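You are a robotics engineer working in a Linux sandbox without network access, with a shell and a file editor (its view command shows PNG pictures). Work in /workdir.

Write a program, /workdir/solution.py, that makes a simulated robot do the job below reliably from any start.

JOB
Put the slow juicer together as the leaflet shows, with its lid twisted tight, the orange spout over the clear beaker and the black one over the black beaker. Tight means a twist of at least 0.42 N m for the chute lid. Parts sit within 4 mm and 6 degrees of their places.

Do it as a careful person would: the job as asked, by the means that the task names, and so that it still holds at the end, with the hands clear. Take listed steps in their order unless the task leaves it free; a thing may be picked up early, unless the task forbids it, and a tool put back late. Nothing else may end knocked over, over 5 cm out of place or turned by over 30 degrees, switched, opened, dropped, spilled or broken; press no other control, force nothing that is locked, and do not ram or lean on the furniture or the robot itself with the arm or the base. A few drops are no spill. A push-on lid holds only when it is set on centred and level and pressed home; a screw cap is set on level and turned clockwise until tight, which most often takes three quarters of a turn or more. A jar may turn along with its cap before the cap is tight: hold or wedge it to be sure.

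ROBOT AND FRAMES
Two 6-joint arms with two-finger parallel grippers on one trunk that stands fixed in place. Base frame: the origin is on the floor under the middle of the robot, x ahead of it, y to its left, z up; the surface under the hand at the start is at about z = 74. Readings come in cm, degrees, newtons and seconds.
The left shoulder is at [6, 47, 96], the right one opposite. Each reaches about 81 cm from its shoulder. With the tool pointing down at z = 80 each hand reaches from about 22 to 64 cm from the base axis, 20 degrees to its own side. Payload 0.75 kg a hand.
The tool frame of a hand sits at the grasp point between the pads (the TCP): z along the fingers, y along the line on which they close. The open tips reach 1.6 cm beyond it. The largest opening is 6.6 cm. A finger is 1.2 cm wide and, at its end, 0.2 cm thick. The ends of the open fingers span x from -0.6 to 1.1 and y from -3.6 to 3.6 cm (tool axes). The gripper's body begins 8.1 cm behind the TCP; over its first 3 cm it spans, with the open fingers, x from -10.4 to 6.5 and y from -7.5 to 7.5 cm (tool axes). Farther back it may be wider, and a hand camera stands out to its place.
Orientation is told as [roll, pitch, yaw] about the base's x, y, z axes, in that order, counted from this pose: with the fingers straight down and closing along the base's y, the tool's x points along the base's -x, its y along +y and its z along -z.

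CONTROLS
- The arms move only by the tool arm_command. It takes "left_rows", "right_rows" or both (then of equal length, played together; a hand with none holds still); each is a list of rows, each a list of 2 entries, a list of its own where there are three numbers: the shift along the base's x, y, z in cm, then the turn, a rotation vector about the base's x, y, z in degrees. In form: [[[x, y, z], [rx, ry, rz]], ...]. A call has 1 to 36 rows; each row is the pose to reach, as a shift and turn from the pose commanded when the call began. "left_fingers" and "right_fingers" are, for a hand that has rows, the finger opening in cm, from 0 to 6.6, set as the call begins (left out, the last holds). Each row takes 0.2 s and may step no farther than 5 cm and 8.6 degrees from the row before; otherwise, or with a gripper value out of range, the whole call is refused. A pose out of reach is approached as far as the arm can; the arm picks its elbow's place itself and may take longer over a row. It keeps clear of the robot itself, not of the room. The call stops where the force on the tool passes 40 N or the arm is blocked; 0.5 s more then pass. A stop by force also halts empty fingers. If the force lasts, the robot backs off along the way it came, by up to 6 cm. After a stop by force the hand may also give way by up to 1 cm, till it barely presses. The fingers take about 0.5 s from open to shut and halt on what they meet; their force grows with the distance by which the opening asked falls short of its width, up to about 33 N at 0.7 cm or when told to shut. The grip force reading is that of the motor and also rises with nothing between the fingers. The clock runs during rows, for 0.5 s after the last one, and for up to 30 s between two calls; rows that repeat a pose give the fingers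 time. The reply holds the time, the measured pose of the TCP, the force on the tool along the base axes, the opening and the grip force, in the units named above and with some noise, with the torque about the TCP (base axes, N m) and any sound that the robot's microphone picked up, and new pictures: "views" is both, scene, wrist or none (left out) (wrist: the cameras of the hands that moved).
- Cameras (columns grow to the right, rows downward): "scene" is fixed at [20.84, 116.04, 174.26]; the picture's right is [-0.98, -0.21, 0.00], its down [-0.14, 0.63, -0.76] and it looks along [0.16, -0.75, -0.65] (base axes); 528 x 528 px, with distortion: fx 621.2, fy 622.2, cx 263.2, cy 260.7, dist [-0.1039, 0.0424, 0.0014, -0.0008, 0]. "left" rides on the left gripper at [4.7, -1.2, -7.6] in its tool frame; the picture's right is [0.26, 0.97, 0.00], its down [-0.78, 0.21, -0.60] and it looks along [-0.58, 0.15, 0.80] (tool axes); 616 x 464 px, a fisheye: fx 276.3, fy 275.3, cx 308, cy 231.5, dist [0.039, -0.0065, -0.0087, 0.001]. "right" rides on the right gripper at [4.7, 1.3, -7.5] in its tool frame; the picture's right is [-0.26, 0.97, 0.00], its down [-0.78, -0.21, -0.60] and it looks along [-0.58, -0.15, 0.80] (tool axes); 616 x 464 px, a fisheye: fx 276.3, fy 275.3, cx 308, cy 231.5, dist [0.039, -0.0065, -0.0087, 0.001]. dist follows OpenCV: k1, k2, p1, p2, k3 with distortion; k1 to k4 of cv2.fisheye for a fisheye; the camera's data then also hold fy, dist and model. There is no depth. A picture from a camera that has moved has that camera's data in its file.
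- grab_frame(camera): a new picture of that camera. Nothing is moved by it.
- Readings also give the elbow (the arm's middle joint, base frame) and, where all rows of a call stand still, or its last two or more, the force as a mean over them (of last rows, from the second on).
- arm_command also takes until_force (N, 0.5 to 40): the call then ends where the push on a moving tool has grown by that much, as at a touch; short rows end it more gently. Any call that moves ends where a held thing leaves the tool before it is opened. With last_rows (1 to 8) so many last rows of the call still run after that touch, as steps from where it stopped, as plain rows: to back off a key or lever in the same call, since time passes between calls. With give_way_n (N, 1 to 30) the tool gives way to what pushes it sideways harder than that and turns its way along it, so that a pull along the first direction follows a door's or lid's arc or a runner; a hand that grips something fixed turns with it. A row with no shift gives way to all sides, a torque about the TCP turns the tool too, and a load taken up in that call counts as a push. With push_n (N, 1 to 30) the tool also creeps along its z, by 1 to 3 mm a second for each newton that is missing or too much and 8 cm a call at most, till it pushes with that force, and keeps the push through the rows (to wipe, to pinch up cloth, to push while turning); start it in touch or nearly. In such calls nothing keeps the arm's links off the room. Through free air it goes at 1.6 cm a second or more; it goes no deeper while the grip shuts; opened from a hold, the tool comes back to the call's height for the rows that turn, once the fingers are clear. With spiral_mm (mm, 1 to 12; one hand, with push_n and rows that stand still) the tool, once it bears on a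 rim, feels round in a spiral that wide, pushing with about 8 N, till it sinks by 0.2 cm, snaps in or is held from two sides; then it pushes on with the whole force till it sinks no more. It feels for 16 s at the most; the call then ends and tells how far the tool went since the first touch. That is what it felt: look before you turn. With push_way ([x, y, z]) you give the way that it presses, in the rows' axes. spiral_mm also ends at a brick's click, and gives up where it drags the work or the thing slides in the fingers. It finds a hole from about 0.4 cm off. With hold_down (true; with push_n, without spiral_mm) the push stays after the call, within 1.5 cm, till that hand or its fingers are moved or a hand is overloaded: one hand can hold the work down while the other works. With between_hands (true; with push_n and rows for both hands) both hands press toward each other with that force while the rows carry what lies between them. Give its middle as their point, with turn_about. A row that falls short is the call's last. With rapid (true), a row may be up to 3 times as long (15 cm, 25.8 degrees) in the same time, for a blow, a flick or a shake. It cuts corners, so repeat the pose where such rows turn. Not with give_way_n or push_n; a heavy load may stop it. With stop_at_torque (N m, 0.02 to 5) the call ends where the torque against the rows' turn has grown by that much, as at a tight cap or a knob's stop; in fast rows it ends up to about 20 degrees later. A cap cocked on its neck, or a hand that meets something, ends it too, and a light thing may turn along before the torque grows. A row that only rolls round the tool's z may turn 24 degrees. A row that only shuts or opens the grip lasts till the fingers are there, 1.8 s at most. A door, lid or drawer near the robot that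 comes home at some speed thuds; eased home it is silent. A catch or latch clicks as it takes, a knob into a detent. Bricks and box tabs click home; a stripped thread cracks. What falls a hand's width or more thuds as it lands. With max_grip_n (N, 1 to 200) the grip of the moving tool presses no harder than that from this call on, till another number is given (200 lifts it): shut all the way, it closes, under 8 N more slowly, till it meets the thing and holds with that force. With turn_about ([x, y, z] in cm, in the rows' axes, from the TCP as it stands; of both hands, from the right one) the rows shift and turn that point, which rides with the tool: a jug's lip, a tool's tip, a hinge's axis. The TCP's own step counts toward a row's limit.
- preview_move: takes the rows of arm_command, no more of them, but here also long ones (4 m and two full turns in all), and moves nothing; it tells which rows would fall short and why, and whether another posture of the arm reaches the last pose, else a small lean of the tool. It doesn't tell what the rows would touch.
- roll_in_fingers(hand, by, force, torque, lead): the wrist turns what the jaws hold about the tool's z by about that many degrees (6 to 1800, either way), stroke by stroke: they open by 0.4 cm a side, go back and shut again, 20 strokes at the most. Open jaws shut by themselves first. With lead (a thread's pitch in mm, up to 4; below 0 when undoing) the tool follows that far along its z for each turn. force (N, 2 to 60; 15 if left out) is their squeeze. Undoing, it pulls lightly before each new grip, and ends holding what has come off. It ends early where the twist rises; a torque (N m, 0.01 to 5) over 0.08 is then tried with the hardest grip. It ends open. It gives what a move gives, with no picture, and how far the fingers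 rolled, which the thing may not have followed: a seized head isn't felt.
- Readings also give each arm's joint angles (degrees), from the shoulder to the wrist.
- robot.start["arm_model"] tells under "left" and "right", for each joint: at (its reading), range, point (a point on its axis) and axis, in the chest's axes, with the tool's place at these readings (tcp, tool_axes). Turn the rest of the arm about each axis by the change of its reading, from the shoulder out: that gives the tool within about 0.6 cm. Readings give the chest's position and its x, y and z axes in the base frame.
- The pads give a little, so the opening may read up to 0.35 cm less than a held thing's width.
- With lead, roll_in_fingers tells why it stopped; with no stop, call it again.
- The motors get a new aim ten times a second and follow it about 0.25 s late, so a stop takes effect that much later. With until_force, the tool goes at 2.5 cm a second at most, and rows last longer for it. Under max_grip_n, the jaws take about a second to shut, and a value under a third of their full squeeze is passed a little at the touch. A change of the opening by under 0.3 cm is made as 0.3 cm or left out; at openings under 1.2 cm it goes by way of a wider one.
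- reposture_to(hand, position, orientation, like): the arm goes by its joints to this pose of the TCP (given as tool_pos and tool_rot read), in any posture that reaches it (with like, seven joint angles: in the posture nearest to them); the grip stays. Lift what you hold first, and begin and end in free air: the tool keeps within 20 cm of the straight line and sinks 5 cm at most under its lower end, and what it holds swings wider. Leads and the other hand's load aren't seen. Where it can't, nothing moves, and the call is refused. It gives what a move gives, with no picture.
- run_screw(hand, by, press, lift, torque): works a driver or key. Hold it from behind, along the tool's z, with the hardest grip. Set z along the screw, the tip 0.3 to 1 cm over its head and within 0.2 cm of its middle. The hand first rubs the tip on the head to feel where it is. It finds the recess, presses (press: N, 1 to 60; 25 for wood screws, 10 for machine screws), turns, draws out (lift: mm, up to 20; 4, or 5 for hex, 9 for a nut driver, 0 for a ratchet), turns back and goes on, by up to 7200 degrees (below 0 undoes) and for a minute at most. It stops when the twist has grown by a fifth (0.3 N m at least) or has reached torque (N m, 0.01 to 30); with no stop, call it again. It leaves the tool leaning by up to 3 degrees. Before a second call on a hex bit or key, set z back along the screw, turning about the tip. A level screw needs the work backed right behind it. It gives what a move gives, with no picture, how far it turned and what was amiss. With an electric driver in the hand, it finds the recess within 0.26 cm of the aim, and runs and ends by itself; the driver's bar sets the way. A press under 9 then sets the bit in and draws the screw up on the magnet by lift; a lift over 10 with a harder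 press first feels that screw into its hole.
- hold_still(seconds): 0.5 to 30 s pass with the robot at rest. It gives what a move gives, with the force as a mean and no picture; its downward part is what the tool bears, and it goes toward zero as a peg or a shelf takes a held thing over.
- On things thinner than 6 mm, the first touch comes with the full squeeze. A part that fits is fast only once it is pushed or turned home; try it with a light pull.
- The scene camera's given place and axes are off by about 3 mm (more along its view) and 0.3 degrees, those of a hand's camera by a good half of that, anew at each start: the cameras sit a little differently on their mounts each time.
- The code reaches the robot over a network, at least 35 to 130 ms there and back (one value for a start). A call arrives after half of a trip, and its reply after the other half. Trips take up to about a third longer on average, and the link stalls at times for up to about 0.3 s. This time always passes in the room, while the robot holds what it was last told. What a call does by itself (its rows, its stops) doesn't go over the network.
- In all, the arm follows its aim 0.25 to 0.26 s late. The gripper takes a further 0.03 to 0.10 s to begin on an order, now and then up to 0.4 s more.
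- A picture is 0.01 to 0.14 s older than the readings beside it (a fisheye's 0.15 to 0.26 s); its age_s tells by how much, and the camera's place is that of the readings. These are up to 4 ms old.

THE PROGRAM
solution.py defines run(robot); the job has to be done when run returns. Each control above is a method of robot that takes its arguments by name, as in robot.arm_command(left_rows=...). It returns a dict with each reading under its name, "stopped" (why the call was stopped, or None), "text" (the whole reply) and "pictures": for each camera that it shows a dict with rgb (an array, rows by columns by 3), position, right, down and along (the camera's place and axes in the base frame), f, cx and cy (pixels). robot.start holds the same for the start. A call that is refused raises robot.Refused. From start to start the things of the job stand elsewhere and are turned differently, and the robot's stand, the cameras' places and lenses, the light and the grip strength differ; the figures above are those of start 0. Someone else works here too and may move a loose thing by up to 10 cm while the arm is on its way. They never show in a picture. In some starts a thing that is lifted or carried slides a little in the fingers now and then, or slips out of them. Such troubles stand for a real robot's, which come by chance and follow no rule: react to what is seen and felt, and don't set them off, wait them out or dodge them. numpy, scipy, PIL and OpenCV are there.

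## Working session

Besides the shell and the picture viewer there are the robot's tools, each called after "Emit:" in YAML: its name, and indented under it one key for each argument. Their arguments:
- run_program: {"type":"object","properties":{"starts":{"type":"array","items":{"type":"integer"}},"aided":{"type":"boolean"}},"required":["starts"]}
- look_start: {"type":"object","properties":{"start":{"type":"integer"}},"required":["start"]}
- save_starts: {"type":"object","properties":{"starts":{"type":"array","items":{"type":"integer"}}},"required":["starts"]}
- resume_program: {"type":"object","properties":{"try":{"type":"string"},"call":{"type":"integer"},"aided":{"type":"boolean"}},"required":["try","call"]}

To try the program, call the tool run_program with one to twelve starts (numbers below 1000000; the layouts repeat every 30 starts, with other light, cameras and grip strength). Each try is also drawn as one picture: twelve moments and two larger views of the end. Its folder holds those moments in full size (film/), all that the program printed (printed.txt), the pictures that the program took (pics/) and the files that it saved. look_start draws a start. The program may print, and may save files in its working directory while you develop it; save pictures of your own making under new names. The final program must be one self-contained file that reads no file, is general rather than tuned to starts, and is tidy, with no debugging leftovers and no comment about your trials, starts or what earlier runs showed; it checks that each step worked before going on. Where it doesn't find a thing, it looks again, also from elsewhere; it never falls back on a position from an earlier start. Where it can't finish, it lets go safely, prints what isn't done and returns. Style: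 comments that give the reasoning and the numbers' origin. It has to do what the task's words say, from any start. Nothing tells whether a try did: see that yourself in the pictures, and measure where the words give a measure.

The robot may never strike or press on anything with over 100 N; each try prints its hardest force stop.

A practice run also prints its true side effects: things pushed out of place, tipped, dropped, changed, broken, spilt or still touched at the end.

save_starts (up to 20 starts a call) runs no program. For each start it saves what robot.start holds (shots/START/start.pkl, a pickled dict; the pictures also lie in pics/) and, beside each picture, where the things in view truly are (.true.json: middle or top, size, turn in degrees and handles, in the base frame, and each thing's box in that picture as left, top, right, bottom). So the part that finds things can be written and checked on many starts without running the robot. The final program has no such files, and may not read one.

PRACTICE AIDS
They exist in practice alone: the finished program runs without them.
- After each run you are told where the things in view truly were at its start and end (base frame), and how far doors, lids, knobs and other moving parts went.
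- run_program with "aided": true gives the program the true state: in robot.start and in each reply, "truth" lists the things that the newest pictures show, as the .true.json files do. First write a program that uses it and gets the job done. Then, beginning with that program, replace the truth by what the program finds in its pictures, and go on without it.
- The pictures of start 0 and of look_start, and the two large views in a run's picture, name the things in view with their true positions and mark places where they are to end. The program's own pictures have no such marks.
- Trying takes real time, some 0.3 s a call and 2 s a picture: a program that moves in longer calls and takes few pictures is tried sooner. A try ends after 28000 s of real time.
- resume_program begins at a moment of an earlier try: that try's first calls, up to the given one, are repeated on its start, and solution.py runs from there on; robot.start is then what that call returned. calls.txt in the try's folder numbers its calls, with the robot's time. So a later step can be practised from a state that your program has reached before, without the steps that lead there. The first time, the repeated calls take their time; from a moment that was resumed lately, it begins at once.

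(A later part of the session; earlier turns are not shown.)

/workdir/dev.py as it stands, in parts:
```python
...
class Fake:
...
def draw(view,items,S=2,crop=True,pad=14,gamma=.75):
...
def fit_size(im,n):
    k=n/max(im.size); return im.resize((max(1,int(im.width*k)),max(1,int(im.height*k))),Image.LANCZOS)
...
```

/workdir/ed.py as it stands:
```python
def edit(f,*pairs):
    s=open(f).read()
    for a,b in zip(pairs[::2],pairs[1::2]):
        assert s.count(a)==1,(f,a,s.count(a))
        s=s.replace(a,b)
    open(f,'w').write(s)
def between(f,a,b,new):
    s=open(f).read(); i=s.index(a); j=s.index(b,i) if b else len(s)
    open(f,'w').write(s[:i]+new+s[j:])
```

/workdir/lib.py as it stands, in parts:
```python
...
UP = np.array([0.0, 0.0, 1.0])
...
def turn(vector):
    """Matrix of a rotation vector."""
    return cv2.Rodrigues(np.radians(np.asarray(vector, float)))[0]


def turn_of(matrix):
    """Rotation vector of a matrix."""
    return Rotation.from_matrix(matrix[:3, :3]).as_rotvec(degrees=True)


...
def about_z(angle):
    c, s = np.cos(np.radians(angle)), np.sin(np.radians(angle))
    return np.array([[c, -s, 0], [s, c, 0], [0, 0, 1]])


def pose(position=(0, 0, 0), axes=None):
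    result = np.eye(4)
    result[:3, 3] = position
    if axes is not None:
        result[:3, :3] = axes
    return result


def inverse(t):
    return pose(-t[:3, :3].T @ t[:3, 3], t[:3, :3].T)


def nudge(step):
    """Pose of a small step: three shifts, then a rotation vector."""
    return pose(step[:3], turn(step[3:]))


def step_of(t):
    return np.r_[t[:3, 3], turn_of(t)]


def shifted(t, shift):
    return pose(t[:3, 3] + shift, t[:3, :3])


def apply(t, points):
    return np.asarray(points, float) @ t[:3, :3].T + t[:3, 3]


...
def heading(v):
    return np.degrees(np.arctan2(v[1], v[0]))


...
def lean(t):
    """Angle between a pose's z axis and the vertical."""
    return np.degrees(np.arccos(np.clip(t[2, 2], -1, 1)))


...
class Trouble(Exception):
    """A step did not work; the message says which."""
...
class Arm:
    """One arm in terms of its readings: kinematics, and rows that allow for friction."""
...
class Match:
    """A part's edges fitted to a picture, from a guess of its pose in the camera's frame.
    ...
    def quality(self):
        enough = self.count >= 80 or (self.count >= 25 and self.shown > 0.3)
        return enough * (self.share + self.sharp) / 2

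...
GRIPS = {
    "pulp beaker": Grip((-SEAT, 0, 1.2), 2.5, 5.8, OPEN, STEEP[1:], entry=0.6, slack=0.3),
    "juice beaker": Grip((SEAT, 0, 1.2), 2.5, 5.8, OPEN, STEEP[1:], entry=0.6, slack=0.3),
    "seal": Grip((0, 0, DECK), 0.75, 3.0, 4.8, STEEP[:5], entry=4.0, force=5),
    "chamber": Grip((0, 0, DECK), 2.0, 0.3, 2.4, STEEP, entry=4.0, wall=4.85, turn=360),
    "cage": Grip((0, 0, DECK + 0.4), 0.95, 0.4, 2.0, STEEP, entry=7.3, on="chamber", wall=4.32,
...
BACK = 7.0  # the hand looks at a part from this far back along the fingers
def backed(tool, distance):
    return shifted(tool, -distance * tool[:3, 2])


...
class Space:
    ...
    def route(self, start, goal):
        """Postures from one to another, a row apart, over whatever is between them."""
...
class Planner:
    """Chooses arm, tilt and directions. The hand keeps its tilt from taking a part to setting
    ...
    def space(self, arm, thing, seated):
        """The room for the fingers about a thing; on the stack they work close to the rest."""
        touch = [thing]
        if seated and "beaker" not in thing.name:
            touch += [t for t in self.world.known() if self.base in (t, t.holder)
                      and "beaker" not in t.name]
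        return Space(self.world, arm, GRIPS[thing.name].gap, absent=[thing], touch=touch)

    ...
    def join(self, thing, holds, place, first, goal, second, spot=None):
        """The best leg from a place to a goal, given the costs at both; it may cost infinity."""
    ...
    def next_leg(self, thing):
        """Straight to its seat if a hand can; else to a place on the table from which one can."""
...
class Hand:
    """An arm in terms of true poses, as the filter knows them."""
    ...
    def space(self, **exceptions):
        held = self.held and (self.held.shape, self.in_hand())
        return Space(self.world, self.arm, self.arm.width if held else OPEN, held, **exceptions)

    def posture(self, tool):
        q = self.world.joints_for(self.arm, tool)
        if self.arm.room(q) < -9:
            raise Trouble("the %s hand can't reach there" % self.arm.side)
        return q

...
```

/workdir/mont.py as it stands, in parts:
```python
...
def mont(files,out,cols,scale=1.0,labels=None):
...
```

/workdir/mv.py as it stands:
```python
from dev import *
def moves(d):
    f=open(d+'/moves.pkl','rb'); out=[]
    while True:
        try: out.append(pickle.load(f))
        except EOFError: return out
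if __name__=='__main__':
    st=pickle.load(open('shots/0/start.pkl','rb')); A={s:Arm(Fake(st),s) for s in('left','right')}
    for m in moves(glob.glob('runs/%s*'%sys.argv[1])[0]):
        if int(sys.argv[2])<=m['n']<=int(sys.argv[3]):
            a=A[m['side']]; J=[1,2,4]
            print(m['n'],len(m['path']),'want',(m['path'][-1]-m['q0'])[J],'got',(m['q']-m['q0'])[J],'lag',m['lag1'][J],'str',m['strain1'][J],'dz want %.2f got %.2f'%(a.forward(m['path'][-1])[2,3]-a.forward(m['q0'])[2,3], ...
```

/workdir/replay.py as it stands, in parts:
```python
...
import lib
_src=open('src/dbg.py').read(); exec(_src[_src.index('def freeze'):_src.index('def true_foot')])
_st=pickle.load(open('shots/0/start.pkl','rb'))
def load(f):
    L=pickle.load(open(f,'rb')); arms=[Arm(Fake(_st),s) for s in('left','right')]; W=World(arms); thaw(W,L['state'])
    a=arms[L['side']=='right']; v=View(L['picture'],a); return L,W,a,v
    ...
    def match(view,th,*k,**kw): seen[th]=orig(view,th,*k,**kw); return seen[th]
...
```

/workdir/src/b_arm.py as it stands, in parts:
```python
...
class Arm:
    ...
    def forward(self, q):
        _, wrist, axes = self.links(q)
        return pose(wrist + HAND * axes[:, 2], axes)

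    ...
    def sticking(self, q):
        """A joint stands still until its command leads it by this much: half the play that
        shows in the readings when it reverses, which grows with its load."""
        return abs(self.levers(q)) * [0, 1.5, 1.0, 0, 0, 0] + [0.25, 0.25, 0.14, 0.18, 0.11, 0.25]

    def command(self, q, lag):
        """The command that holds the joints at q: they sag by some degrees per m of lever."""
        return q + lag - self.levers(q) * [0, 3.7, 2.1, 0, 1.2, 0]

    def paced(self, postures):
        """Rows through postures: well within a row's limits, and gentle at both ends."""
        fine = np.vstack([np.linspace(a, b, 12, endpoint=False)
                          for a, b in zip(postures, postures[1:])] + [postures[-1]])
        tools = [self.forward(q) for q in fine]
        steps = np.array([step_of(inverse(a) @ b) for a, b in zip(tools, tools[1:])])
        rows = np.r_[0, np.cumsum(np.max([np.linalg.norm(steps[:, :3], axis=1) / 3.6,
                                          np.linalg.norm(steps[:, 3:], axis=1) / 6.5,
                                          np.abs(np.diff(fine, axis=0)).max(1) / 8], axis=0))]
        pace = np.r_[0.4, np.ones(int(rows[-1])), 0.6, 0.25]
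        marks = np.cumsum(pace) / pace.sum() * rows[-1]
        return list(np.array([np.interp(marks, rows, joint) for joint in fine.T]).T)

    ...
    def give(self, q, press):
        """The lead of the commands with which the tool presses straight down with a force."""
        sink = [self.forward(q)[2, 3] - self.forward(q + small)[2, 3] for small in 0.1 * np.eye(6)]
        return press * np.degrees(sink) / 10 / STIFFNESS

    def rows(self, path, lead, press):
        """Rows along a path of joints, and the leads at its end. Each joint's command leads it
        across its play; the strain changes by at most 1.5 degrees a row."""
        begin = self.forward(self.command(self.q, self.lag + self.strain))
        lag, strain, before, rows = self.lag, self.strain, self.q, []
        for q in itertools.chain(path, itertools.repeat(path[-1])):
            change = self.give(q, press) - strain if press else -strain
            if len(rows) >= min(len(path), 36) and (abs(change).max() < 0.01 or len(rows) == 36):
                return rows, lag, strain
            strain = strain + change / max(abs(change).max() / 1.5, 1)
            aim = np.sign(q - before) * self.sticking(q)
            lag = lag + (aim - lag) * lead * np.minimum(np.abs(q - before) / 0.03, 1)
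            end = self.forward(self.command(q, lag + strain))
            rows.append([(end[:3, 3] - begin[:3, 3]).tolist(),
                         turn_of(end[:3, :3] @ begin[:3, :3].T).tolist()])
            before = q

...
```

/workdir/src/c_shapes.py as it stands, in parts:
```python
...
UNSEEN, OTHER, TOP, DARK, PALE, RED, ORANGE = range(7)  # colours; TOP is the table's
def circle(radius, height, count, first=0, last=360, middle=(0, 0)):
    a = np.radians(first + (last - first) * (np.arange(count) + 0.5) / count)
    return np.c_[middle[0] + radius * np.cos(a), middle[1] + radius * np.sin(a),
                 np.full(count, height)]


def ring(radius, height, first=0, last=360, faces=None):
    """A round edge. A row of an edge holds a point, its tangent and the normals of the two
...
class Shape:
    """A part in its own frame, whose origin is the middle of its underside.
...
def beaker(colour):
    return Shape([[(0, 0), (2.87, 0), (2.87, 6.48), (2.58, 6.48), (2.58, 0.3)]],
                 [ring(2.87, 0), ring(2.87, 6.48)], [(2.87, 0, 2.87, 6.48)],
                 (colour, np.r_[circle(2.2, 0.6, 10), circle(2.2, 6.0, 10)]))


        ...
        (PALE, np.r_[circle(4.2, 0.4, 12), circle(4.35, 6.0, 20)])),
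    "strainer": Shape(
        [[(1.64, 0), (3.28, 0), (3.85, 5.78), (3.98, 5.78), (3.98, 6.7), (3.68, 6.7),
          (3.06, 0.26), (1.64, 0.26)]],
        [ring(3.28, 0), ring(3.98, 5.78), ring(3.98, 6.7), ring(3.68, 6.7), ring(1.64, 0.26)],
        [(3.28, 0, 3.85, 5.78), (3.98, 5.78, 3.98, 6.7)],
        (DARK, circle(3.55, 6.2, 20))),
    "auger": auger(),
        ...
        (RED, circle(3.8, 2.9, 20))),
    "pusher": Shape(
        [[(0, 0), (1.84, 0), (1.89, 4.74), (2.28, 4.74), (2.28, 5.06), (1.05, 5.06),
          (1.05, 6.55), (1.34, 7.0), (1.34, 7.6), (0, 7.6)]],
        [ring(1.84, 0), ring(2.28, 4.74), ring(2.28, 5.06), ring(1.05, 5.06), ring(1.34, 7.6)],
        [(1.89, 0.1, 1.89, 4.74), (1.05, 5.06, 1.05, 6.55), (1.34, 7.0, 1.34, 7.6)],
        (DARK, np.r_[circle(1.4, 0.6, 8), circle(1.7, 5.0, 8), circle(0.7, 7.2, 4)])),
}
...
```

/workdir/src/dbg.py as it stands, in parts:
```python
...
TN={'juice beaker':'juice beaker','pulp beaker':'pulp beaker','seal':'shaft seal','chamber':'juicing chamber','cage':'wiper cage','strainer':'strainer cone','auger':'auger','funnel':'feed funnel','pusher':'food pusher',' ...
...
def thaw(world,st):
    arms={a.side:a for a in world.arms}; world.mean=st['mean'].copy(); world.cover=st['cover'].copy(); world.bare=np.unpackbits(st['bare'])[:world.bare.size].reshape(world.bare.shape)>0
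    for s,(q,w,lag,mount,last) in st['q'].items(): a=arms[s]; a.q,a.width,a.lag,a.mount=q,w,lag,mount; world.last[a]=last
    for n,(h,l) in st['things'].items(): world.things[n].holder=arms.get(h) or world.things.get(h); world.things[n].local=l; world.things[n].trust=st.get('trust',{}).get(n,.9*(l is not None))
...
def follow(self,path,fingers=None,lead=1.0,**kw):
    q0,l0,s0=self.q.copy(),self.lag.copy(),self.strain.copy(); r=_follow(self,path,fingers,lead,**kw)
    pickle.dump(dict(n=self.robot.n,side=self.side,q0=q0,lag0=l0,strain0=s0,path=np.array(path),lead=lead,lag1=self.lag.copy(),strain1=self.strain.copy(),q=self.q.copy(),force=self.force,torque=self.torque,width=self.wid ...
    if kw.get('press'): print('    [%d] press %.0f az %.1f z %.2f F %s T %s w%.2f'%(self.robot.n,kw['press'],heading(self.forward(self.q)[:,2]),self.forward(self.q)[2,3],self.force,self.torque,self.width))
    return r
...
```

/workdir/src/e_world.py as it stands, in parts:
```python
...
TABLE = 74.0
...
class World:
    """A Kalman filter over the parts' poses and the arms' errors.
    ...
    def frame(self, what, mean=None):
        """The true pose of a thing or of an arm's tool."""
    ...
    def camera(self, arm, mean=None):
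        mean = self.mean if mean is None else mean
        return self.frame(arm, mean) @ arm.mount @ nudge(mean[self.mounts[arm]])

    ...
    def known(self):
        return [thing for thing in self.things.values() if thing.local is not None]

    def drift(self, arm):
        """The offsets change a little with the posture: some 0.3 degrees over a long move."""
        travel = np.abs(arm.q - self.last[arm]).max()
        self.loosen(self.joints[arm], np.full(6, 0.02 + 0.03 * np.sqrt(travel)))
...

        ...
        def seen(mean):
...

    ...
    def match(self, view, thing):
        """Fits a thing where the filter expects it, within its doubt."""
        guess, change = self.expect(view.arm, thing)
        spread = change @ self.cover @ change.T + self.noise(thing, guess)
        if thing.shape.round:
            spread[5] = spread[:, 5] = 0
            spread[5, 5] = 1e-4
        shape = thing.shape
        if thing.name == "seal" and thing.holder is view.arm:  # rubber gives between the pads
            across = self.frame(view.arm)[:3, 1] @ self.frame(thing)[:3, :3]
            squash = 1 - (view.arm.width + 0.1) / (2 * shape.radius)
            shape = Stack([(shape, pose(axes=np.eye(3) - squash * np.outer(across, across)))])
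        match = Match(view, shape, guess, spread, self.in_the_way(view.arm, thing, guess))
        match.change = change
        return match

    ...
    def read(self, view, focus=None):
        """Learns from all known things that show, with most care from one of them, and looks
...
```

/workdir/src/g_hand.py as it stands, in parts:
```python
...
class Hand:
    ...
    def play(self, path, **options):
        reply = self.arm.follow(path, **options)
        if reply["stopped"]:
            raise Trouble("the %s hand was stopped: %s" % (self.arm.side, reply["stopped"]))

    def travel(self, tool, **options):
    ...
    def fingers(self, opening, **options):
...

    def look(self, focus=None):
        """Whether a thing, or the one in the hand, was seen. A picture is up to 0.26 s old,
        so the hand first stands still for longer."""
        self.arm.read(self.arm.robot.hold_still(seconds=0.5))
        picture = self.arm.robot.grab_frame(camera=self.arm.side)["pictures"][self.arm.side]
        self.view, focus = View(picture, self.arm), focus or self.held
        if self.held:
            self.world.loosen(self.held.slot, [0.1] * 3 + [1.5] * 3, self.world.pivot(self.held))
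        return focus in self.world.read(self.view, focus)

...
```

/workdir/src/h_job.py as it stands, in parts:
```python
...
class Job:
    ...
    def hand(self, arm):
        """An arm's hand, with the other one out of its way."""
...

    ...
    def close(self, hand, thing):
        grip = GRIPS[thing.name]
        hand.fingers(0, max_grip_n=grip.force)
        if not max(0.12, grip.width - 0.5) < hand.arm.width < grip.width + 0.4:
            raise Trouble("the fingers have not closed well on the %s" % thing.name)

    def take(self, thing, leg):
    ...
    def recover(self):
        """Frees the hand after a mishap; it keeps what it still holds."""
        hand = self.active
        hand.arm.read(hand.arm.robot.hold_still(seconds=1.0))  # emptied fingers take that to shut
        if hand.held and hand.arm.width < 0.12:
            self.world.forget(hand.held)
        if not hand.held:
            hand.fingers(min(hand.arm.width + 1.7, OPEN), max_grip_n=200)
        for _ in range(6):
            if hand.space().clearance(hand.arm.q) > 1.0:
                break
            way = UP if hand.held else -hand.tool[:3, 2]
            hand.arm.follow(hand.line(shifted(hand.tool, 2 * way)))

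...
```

```bash
cd /workdir; sed -n '/== \[[0-9]*\] seal/,/SEATED seal/p' runs/016_start45/log.txt | cut -c1-150 | head -20; python - <<'E'
from mv import *
for d in sorted(glob.glob('runs/01[56]*')):
    try: print(d[-2:],[(m['n'],m['width'],m['grip']) for m in moves(d) if m['kw'].get('max_grip_n')==5],end='; ')
    except Exception as e: pass
from replay import *
from replay import _st
f=sorted(glob.glob('runs/016_start48/state*.pkl'))[-1]; st=pickle.load(open(f,'rb')); arms=[Arm(Fake(_st),s) for s in('left','right')]; W=World(arms); thaw(W,st)
leg=Planner(W).next_leg(W.things['cage']); a=leg.arm; H=Hand(a,W); above=backed(leg.taking,BACK); T=shifted(above,UP*max(0,TABLE+12-above[2,3]))
path=H.space().route(a.q,H.posture(T)); print(); print(a.side,np.array(path)[6:13])
rows,_,_=a.rows(path[:36],1,0); R=[pose(r[0],turn(r[1])) for r in rows]; print([(round(np.linalg.norm(s[:3]),1),round(np.linalg.norm(s[3:]),1)) for s in (step_of(inverse(x)@y) for x,y in zip(R,R[1:]))][5:14])
E
```

```text
== [82] seal: left tilt 30 az -149>-110 cost 2.2 
  [86] t135 look l:base85/86 seal97/97 | rel [-18.97  24.31   0.51] lean 0.0 err [ 0.13 -0.29 -0.04] truelean 0
  [89] t138 look l:base90/90 seal100/100 | rel [-19.02  24.23   0.51] lean 0.0 err [ 0.08 -0.37 -0.04] truelean 0
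Trying again: the fingers have not closed well on the seal
== [94] seal: left tilt 30 az -149>-110 cost 2.2 
  [97] t154 look l:base85/84 seal94/98 | rel [-18.92  24.17   0.51] lean 0.0 err [ 0.08 -0.43 -0.04] truelean 0
  [100] t157 look l:base90/95 seal97/98 | rel [-18.94  24.11   0.51] lean 0.0 err [ 0.06 -0.49 -0.04] truelean 0
Trying again: the fingers have not closed well on the seal
== [105] seal: left tilt 30 az -150>-110 cost 2.2 
  [108] t172 look l:base87/86 seal94/95 | rel [-18.92  24.21   0.51] lean 0.1 err [ 0.18 -0.39 -0.04] truelean 0
  [111] t176 look l:base91/94 seal100/100 | rel [-18.95  24.14   0.51] lean 0.1 err [ 0.15 -0.46 -0.04] truelean 0
  [116] t182 look l:seal94/90 | rel [-19.09  23.94   3.49] lean 0.3 err [-0.09 -0.56 -0.16] truelean 0 w2.86
  [119] t188 look l:base91/90 seal98/92 | rel [ 3.98  2.06 17.03] lean 0.6 err [ 0.08 -0.34 -0.22] truelean 1 w2.86
  [122] t191 look l:base91/89 seal96/92 | rel [-0.04  0.02 15.60] lean 0.1 err [-0.04 -0.38 -0.25] truelean 0 w2.86
   [132] down (0, 0) 4.4(-0,1,-3|-2) 3.7(0,-0,-2|2) 3.1(-0,0,-1|4) 2.8(-1,2,-3|5) 2.6(-0,2,-7|10) F [-5.10  5.00 10.30]
  [134] t202 look l:base87/85 seal100/96 | rel [ 0.06  0.07 12.99] lean 24.6 err [ 0.06 -0.03 -0.06] truelean 26 w2.92
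   [145] down (0, 0) 3.4(-1,1,-1|0) 2.9(-1,0,-2|1) 2.2(0,-0,-0|0) 1.7(-0,0,-1|1) 0.9(0,0,1|2) 0.3(0,-0,1|3) 0.1(0,-0,-2|9) 0.1(-0,-0,-7|16) F [ 1.20  
  [150] t221 look l:base92/95 pulp96/94 juic89/77 seal80/92 | rel [-0.02 -0.03 10.03] lean 0.4 err [ 0.08 -0.03 -0.02] truelean 0
   SEATED seal off [ 0.02 -0.03  0.02] lean 0.5 yaw 146.2 | true [42.9, 8.0, 84.0] tilt 0 yaw -35.0
40 [(104, 2.84, 4.9)]; 42 [(91, 2.88, 4.4)]; 45 []; 46 [(121, 2.83, 4.4)]; 45 [(91, 3.77, 3.3), (102, 3.81, 3.5), (113, 2.92, 3.1)]; 47 [(94, 2.84, 4.6)]; 48 [(103, 2.87, 3.8)]; 49 [(93, 2.82, 4.2)]; 50 [(101, 2.83, 5.2)]; 51 [(114, 2.85, 4.2)]; 52 [(104, 2.86, 3.8)]; 53 [(106, 2.85, 4.0)]; 54 [(104, 2.84, 4.9)]; 55 [(96, 2.85, 5.2)]; 56 [(93, 2.89, 3.9)]; 57 [(93, 2.89, 3.4)]; 
left [[ 60.29  36.51  64.30 -24.42  54.60  48.68]
 [ 61.68  35.55  65.27 -21.11  53.52  43.42]
 [ 62.65  35.48  66.82 -19.27  51.38  40.46]
 [ 62.65  37.42  69.67 -20.79  46.89  42.71]
 [ 62.65  38.58  71.38 -21.70  44.19  44.06]
 [ 62.65  39.07  72.10 -22.08  43.07  44.63]]
[(np.float64(2.4), np.float64(5.8)), (np.float64(2.4), np.float64(5.7)), (np.float64(1.9), np.float64(3.9)), (np.float64(5.0), np.float64(1.7)), (np.float64(1.9), np.float64(0.1)), (np.float64(0.8), np.float64(0.1))]
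```

```bash
cd /workdir; cat > dl.py <<'E'
# dl.py RUN START look : prior vs independent fit of every thing, in world axes, against truth
from replay import *
def dl(f):
    L,W,a,v=load(f); W.drift(a); cam=W.camera(a); print(f,a.q,'offs',W.mean[W.joints[a]],'sd',np.sqrt(np.diag(W.cover)[W.joints[a]]))
    ms=[]
    for th in W.known():
        t=L['truth'].get(TN[th.name])
        if t is None: continue
        m=W.match(v,th); g=m.guess; m2=Match(v,th.shape,g,np.diag([.35,.35,.35,1.5,1.5,.01 if th.shape.round else 1.5])**2,m.others); mid=UP*t['size'][2]/2
        if m.count<20: continue
        ms.append(m)
        print('  %-12s prior %s | fit %s q%.2f c%.2f | free %s q%.2f c%.2f n%d sd %s'%(th.name,apply(cam@g,mid)-t['centre'],apply(cam@m.pose,mid)-t['centre'],m.quality(),m.close,apply(cam@m2.pose,mid)-t['centre'],m2.quality(),m2.close,m.count,np.sqrt(np.diag(m.change@W.cover@m.change.T))[:3]))
    return draw(v,ms,S=2,crop=False).crop((120,200,1112,928))
if __name__=='__main__':
    d=glob.glob('runs/%s_start%s'%(sys.argv[1],sys.argv[2]))[0]
    mont([fit_size(dl('%s/look%03d.pkl'%(d,int(n))),700) for n in sys.argv[3:]],'v/a.png',2,1)
E
rm -f v/a.png; python dl.py 016 45 119 122
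```

```text
runs/016_start45/look119.pkl [ 32.02  36.92  65.54  28.01  73.47 -85.41] offs [-0.46 -0.49  0.52  2.25  0.14 -1.00] sd [0.42 0.43 0.53 0.38 0.46 0.47]
  base         prior [-0.31  0.34  0.07] | fit [-0.15 -0.07  0.12] q0.90 c0.60 | free [-0.15 -0.06  0.12] q0.90 c0.60 n224 sd [0.36 0.40 0.31]
  seal         prior [-0.16 -0.29 -0.09] | fit [-0.17 -0.36 -0.15] q0.95 c0.84 | free [-0.18 -0.41 -0.18] q0.97 c0.81 n50 sd [0.16 0.15 0.15]
  cage         prior [-0.33  0.39  0.00] | fit [-0.32 -0.03  0.12] q0.87 c0.61 | free [-0.34  0.02  0.15] q0.87 c0.60 n238 sd [0.47 0.42 0.50]
  auger        prior [-0.22  0.32  0.05] | fit [-0.13 -0.03  0.17] q0.77 c0.59 | free [-0.13 -0.02  0.18] q0.77 c0.59 n204 sd [0.41 0.37 0.28]
  pusher       prior [-0.26  0.42 -0.00] | fit [-0.68 -1.26 -0.38] q0.84 c0.68 | free [-0.37  0.08  0.12] q0.85 c0.57 n132 sd [0.61 0.38 0.50]
runs/016_start45/look122.pkl [ 36.26  33.02  75.39  29.51  66.12 -85.38] offs [-0.68 -0.55  0.70  2.21  0.31 -1.06] sd [0.25 0.33 0.52 0.25 0.33 0.35]
  base         prior [-0.22  0.27  0.06] | fit [-0.17  0.19  0.02] q0.90 c0.62 | free [-0.17  0.20  0.03] q0.91 c0.63 n146 sd [0.13 0.14 0.14]
  seal         prior [-0.22 -0.11 -0.20] | fit [-0.23 -0.17 -0.24] q0.94 c0.83 | free [-0.24 -0.20 -0.27] q0.93 c0.79 n49 sd [0.15 0.14 0.14]
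  cage         prior [-0.31  0.32  0.00] | fit [-0.33  0.35 -0.03] q0.88 c0.61 | free [-0.33  0.35 -0.03] q0.87 c0.61 n249 sd [0.18 0.17 0.22]
  auger        prior [-0.16  0.24  0.06] | fit [-0.16  0.25  0.13] q0.74 c0.56 | free [-0.15  0.26  0.14] q0.74 c0.56 n199 sd [0.15 0.15 0.12]
  pusher       prior [-0.27  0.39 -0.00] | fit [-0.60 -1.30 -0.67] q0.88 c0.67 | free [-0.39  0.09 -0.14] q0.84 c0.56 n134 sd [0.24 0.19 0.22]
```

View /workdir/v/a.png

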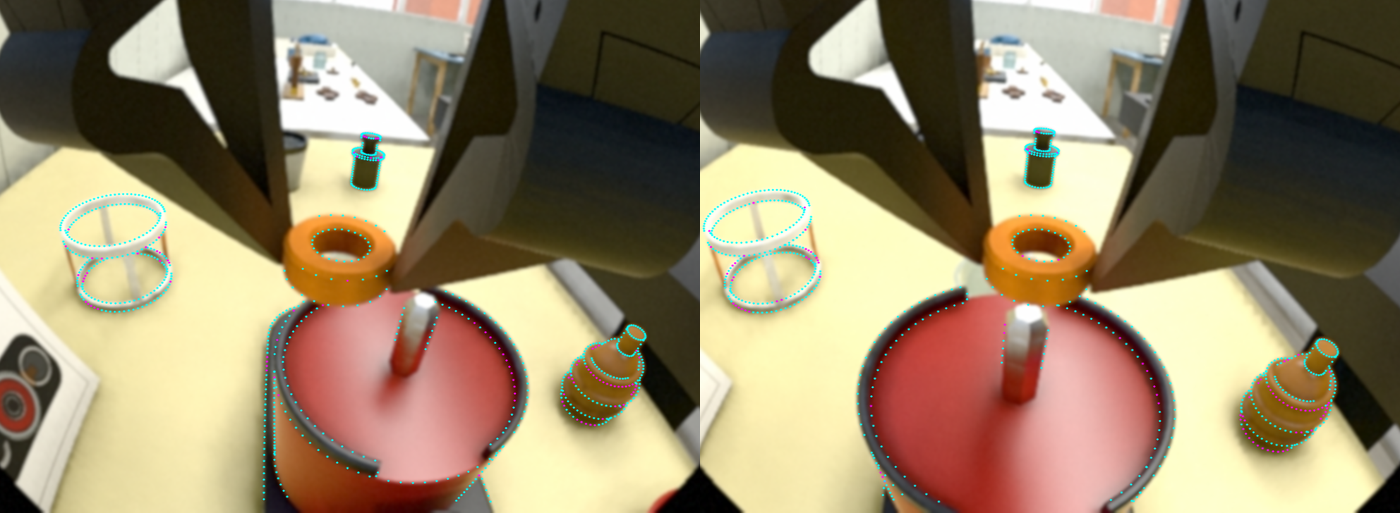

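```bash
cd /workdir; cat > aimerr.py <<'E'
# error of held part vs what it goes on, at the last look before the first descent (ahead, left, up)
from replay import *
from replay import _st
import re
from multiprocessing import Pool
def cases(runs):
    for r in runs:
        for d in sorted(glob.glob('runs/%s*'%r)):
            last=None; seen=set(); name=None; T={}
            for l in open(d+'/log.txt'):
                m=re.match(r'== \[\d+\] (.*): .*cost [-0-9.]+ (.*)',l)
                if m: name=m.group(1) if not m.group(2).strip() else None
                m=re.match(r'  \[(\d+)\] t\d+ look',l)
                if m: prev,last=last,int(m.group(1))
                if '] down' in l and name and name not in seen: seen.add(name); yield d,prev,last,name
def one(c):
    d,p,n,name=c; L0=pickle.load(open('%s/look%03d.pkl'%(d,p),'rb')); L,W,a,v=load('%s/look%03d.pkl'%(d,n)); th=W.things[name]; on=W.things[GRIPS[name].on]; W.read(v,th)
    T={**L0['truth'],**L['truth']}
    if TN[name] not in L['truth'] or TN[on.name] not in T: return
    e=lambda t:apply(W.frame(t),UP*T[TN[t.name]]['size'][2]/2)-T[TN[t.name]]['centre']
    R=about_z(heading(W.camera(a)[:,2])); return name,d[-2:],n,R.T@(e(th)-e(on)),a.width,lean(W.frame(th))-L['truth'][TN[name]]['tilt']
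if __name__=='__main__':
    with Pool(2) as p: R=[r for r in p.map(one,list(cases(sys.argv[1:]))) if r]
    for name in GRIPS:
        r=[x for x in R if x[0]==name]; E=np.array([x[3] for x in r])
        print('%-12s n%d mean %s sd %s'%(name,len(r),E.mean(0),E.std(0)),' '.join('%s:%d(%.2f,%.2f)'%(x[1],x[2],*x[3][:2]) for x in r if np.hypot(*x[3][:2])>.24))
E
time python aimerr.py 015 016; grep -c "] down" runs/01[56]*/log.txt | sed 's/.*start//; s/.log.txt//' | tr '\n' ' '
```

```text
pulp beaker  n15 mean [0.01 0.01 0.00] sd [0.09 0.07 0.05] 
juice beaker n15 mean [0.07 0.02 0.02] sd [0.19 0.08 0.11] 46:98(0.60,0.10) 56:75(0.40,0.10)
seal         n15 mean [ 0.17 -0.00 -0.18] sd [0.08 0.03 0.05] 42:100(0.27,0.01) 45:122(0.38,0.04)
chamber      n15 mean [ 0.05 -0.01 -0.04] sd [0.04 0.07 0.07] 
cage         n14 mean [-0.01  0.01 -0.07] sd [0.07 0.08 0.06] 
strainer     n14 mean [-0.13 -0.03  0.04] sd [0.08 0.10 0.05] 45:242(-0.26,-0.30) 51:242(-0.24,-0.13) 56:225(-0.23,0.12)
auger        n13 mean [-0.03 -0.03 -0.02] sd [0.07 0.06 0.07] 
lid          n13 mean [ 0.03  0.02 -0.03] sd [0.07 0.08 0.06] 
funnel       n13 mean [-0.06  0.05  0.02] sd [0.04 0.05 0.04] 
pusher       n13 mean [-0.15  0.01 -0.01] sd [0.05 0.04 0.05] 
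40:10 42:10 45:0 46:11 45:11 47:12 48:5 49:10 50:7 51:11 52:13 53:11 54:12 55:13 56:12 57:12 
real	1m5.175s
user	2m7.899s
sys	0m0.774s
```

```bash
cd /workdir; grep -E "\[(8[5-9]|9[0-9]|10[0-9]|11[0-2])\]" runs/015_start46/log.txt | cut -c1-190; rm -f v/a.png; python dl.py 015 46 95 98 | cut -c1-170
```

```text
  [86] t126 look r:juic86/90 | rel [-18.15 -18.88   3.27] lean 0.1 err [ 0.35 -0.28 -0.08] truelean 0
  [92] t133 look r:juic81/81 | rel [-18.19 -19.16   6.24] lean 2.7 err [ 0.31 -0.26 -0.11] truelean 0 w5.64
  [95] t140 look r:base97/93 juic87/88 | rel [ 0.08 -9.09  8.19] lean 1.9 err [ 0.18  0.61 -0.16] truelean 2 w5.64
  [98] t142 look r:base93/87 juic79/78 | rel [-0.05 -9.25  6.49] lean 0.9 err [ 0.15  0.55 -0.16] truelean 2 w5.64
   [107] down (0, 0) 0.8(-1,-2,-5|2) 0.4(-3,-3,-6|4) 0.0(-3,-3,-8|8) F [-11.30  -8.30   8.00]
  [112] t156 look r:base94/94 juic96/98 | rel [ 0.00 -9.25  4.55] lean 0.3 err [ 0.00  0.05 -0.00] truelean 0
== [112] seal: left tilt 20 az 49>-40 cost 1.2 
runs/015_start46/look095.pkl [ 40.43  55.58  45.90  16.36  54.52 -36.29] offs [-0.21 -0.05 -0.12  1.13  0.76 -1.18] sd [0.47 0.55 0.74 0.47 0.58 0.55]
  base         prior [-0.23 -0.02  0.07] | fit [-0.30 -0.01  0.04] q0.94 c0.70 | free [-0.31 -0.02  0.04] q0.94 c0.71 n143 sd [0.50 0.56 0.62]
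  juice beaker prior [-0.07  0.54 -0.14] | fit [-0.02  0.57 -0.10] q0.85 c0.58 | free [-0.04  0.50 -0.13] q0.80 c0.52 n68 sd [0.17 0.18 0.13]
  seal         prior [-0.25 -0.01  0.02] | fit [-0.51  0.47 -0.24] q0.97 c0.79 | free [-0.37  0.11 -0.02] q0.97 c0.75 n65 sd [0.63 0.45 0.62]
  chamber      prior [-0.23 -0.12  0.05] | fit [-0.44 -0.07 -0.15] q0.00 c0.69 | free [-0.43 -0.10 -0.14] q0.00 c0.69 n73 sd [0.77 0.51 0.88]
  auger        prior [-0.19  0.04  0.01] | fit [-0.12 -0.26  0.13] q0.73 c0.45 | free [-0.10 -0.26  0.18] q0.75 c0.47 n89 sd [0.50 0.49 0.50]
runs/015_start46/look098.pkl [ 39.90  56.73  47.16  18.78  52.85 -37.37] offs [-0.20 -0.12 -0.10  0.94  0.80 -1.01] sd [0.21 0.38 0.69 0.30 0.46 0.41]
  base         prior [-0.26 -0.07  0.07] | fit [-0.23  0.03  0.08] q0.91 c0.67 | free [-0.23  0.03  0.07] q0.91 c0.67 n171 sd [0.10 0.09 0.11]
  juice beaker prior [-0.10  0.55 -0.09] | fit [ 0.00  0.60 -0.30] q0.83 c0.61 | free [ 0.00  0.60 -0.30] q0.84 c0.62 n69 sd [0.17 0.17 0.12]
  seal         prior [-0.27 -0.06  0.02] | fit [-0.42  0.47 -0.19] q0.96 c0.77 | free [-0.28  0.12 -0.00] q0.95 c0.74 n65 sd [0.11 0.10 0.12]
  chamber      prior [-0.23 -0.19  0.05] | fit [-0.27  0.05 -0.09] q0.00 c0.59 | free [-0.49 -0.10 -0.07] q0.00 c0.63 n39 sd [0.18 0.15 0.18]
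  auger        prior [-0.23 -0.04  0.01] | fit [-0.05 -0.24  0.14] q0.73 c0.37 | free [-0.19 -0.02  0.05] q0.70 c0.38 n91 sd [0.09 0.11 0.11]
```

View /workdir/v/a.png

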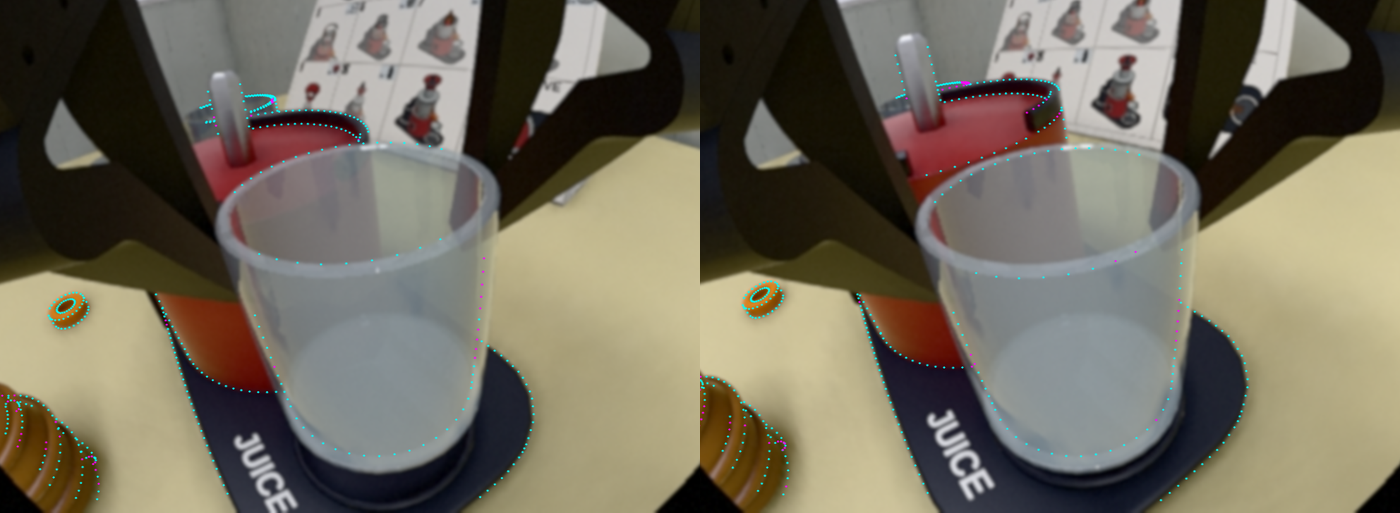

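```bash
cd /workdir; cp -r src old/src_016; python - <<'E'
from ed import *
f='src/b_arm.py'
edit(f,'axis=1) / 3.6,','axis=1) / 3.3,')
between(f,'    def rows(self',None,'''    def commands(self, path, lead, press):
        """Commanded poses along a path of joints, the present one first, and the leads at its
        end. Each joint's command leads it across its play; the strain changes by at most 1.5
        degrees a row. A row that this makes too long is divided."""
        poses = [self.forward(self.command(self.q, self.lag + self.strain))]
        lag, strain, before = self.lag, self.strain, self.q
        for count, q in enumerate(itertools.chain(path, itertools.repeat(path[-1]))):
            change = self.give(q, press) - strain
            if count >= len(path) and abs(change).max() < 0.01:
                return poses, lag, strain
            strain = strain + change / max(abs(change).max() / 1.5, 1)
            aim = np.sign(q - before) * self.sticking(q)
            lag = lag + (aim - lag) * lead * np.minimum(np.abs(q - before) / 0.03, 1)
            step = step_of(inverse(poses[-1]) @ self.forward(self.command(q, lag + strain)))
            rows = int(max(np.linalg.norm(step[:3]) / 4.8, np.linalg.norm(step[3:]) / 8.3)) + 1
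            poses += [poses[-1] @ nudge(step * (k + 1) / rows) for k in range(rows)]
            before = q

    def follow(self, path, fingers=None, lead=1.0, press=0, touching=False, **options):
        """Plays a path of joints, a row each. Gives the reason if it was stopped."""
        was, restarted = self.q, False
        poses, lag, strain = self.commands(path, lead, press)
        if fingers is not None:
            options[self.side + "_fingers"] = float(fingers)
        for first in range(0, len(poses) - 1, 36):
            begin, *ends = poses[first:first + 37]
            options[self.side + "_rows"] = [
                [(end - begin)[:3, 3].tolist(), turn_of(end @ inverse(begin)).tolist()]
                for end in ends]
            try:
                reply = self.robot.arm_command(**options)
            except self.robot.Refused as refusal:
                return str(refusal)
            self.read(reply)
            if reply["stopped"] or any("out of reach" in key for key in reply):
                # The robot then takes the measured pose for its command.
                self.lag, self.strain, restarted = np.zeros(6), np.zeros(6), True
            if reply["stopped"]:
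                return reply["stopped"]
        if restarted:
            return "it fell short" if abs(path[-1] - self.q).max() > 10 else None
        # A joint that moved is near the end of its play, whatever the model says; one that
        # stayed behind has taken up that much more of it.
        leading, play = lag + path[-1] - self.q, self.sticking(self.q)
        moved = (((self.q - was) * np.sign(lag) > 0.15)
                 | (abs(path[-1] - self.q) < 0.5 * np.ptp(path, axis=0)))
        self.lag = np.clip(np.where(moved, 0.7 * np.sign(lag) * play + 0.3 * leading, leading),
                           -play - 0.3, play + 0.3)
        # Up to 4 mm beyond that is the model's error, which the next step takes up. More is a
        # touch: the next step must not add to it, or the push would grow and grow.
        beyond = self.forward(self.q + leading - self.lag) - self.forward(self.q)
        touched = press or (touching and np.linalg.norm(beyond[:3, 3]) > 0.4)
        self.strain = strain + (leading - self.lag if touched else 0)
        return None

    def wait(self, seconds):
        self.read(self.robot.hold_still(seconds=seconds))
''')
f='src/g_hand.py'
edit(f,'''        reply = self.arm.follow(path, **options)
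        if reply["stopped"]:
            raise Trouble("the %s hand was stopped: %s" % (self.arm.side, reply["stopped"]))
''','''        reason = self.arm.follow(path, **options)
        if reason:
            raise Trouble("the %s hand did not get there: %s" % (self.arm.side, reason))
''','''self.arm.read(self.arm.robot.hold_still(seconds=0.5))''','self.arm.wait(0.5)')
f='src/c_shapes.py'
edit(f,'[ring(2.87, 0), ring(2.87, 6.48)], [(2.87, 0, 2.87, 6.48)],','[ring(2.87, 0), ring(2.87, 6.48), ring(2.58, 6.48)], [(2.87, 0, 2.87, 6.48)],')
between(f,'    "strainer": Shape(','        (DARK, circle(3.55','''    "strainer": Shape(
        [[(1.65, 0), (3.3, 0), (3.87, 5.81), (4.0, 5.81), (4.0, 6.73), (3.7, 6.73),
          (3.08, 0.26), (1.65, 0.26)]],
        [ring(3.3, 0), ring(4.0, 5.81), ring(4.0, 6.73), ring(3.7, 6.73), ring(1.65, 0.26)],
        [(3.3, 0, 3.87, 5.81), (4.0, 5.81, 4.0, 6.73)],
''')
between(f,'    "pusher": Shape(','        (DARK, np.r_[circle(1.4','''    "pusher": Shape(
        [[(0, 0), (1.86, 0), (1.9, 4.78), (2.3, 4.78), (2.3, 5.1), (1.06, 5.1),
          (1.06, 6.6), (1.35, 7.05), (1.35, 7.66), (0, 7.66)]],
        [ring(1.86, 0), ring(2.3, 4.78), ring(2.3, 5.1), ring(1.06, 5.1), ring(1.35, 7.66)],
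        [(1.9, 0.1, 1.9, 4.78), (1.06, 5.1, 1.06, 6.6), (1.35, 7.05, 1.35, 7.66)],
''')
f='src/e_world.py'
edit(f,'squash = 1 - (view.arm.width + 0.1) / (2 * shape.radius)','squash = 1 - view.arm.width / (2 * shape.radius)')
f='src/h_job.py'
edit(f,'hand.arm.read(hand.arm.robot.hold_still(seconds=1.0))  # emptied','hand.arm.wait(1.0)  # emptied',
'''        hand.fingers(0, max_grip_n=grip.force)
''','''        hand.fingers(0, max_grip_n=grip.force)
        if grip.force < 8 or hand.arm.width > grip.width + 0.2:
            hand.arm.wait(1.5)  # a gentle grip shuts slowly, and any may begin late
''')
edit('src/dbg.py',"grip=r.get(self.side+'_finger_force'),stopped=r['stopped'],short=any('reach' in k for k in r),","grip=self.squeeze,stopped=r,short=False,")
E
./build.sh; python aimerr.py 015 016
```

```text
pulp beaker  n15 mean [-0.01 -0.00  0.03] sd [0.08 0.07 0.03] 
juice beaker n15 mean [0.07 0.02 0.02] sd [0.18 0.08 0.08] 46:98(0.56,0.13) 56:75(0.36,0.07)
seal         n15 mean [ 0.12  0.00 -0.15] sd [0.07 0.03 0.05] 45:122(0.31,0.04)
chamber      n15 mean [ 0.05 -0.01 -0.04] sd [0.04 0.07 0.07] 
cage         n14 mean [-0.01  0.01 -0.08] sd [0.07 0.08 0.06] 
strainer     n14 mean [-0.11 -0.03  0.01] sd [0.06 0.09 0.04] 45:242(-0.22,-0.29)
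auger        n13 mean [-0.04 -0.02 -0.01] sd [0.07 0.06 0.05] 
lid          n13 mean [ 0.03  0.02 -0.03] sd [0.07 0.08 0.06] 
funnel       n13 mean [-0.06  0.04  0.02] sd [0.04 0.05 0.04] 
pusher       n13 mean [-0.12  0.01 -0.06] sd [0.05 0.04 0.05] 
```

```bash
cd /workdir && ls && wc -l src/*.py && cat build.sh && cat sm.sh
```

```text
aimerr.py
aug.py
build.sh
bund.py
bund2.py
bundle.py
cam.py
data.py
dev.py
dims.py
dl.py
ed.py
ev.py
fing.py
fit0.py
fr2.py
fr3.py
fric.py
hyp.py
kin.py
leaf.py
lib.py
mont.py
mv.py
old
pics
refit.py
replay.py
rf.py
rf2.py
rp.py
runs
scale.py
scale2.py
seat.py
shots
sm.sh
solution.py
src
start0
surv.py
t1.py
t10.py
t11.py
t12.py
t13.py
t14.py
t2.py
t3.py
t4.py
t5.py
t6.py
t7.py
t8.py
t9.py
truth.py
v
why.py
zoom.py
    96 src/a_geom.py
   189 src/b_arm.py
   259 src/c_shapes.py
   215 src/d_view.py
   100 src/dbg.py
    39 src/e1.py
    43 src/e2.py
    16 src/e3.py
     4 src/e4.py
     6 src/e5.py
    24 src/e6.py
   339 src/e_world.py
    68 src/explib.py
   293 src/f_plan.py
   100 src/g_hand.py
   297 src/h_job.py
  2088 total
#!/bin/bash
# build.sh [extra files]  -> solution.py ; lib.py = without extras
cd /workdir; cat src/[a-z]_*.py > lib.py; cat lib.py "$@" > solution.py
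#!/bin/bash
# short summary of runs: sm.sh 016
for d in runs/$1*; do echo "## ${d##*_} $(tail -1 $d/log.txt)"; grep -E "Trying|NOT SEATED|STOP|NOTE|Not done|Error|Traceback|cost .* \[|down \([-0-9]+\.|wind [0-9.]+ > ([1-9]|0.[5-9])" $d/log.txt | grep -v "hand was stopped" | sed 's/; the commanded pose.*//' | cut -c1-${2:-130} | head -${3:-14}; grep press\  $d/log.txt | grep "w4" | tail -7 | sed -E 's/.*T \[ *[-0-9.]+ +[-0-9.]+ +([-0-9.]+)\].*/\1/' | tr '\n' ' '; echo; done
```

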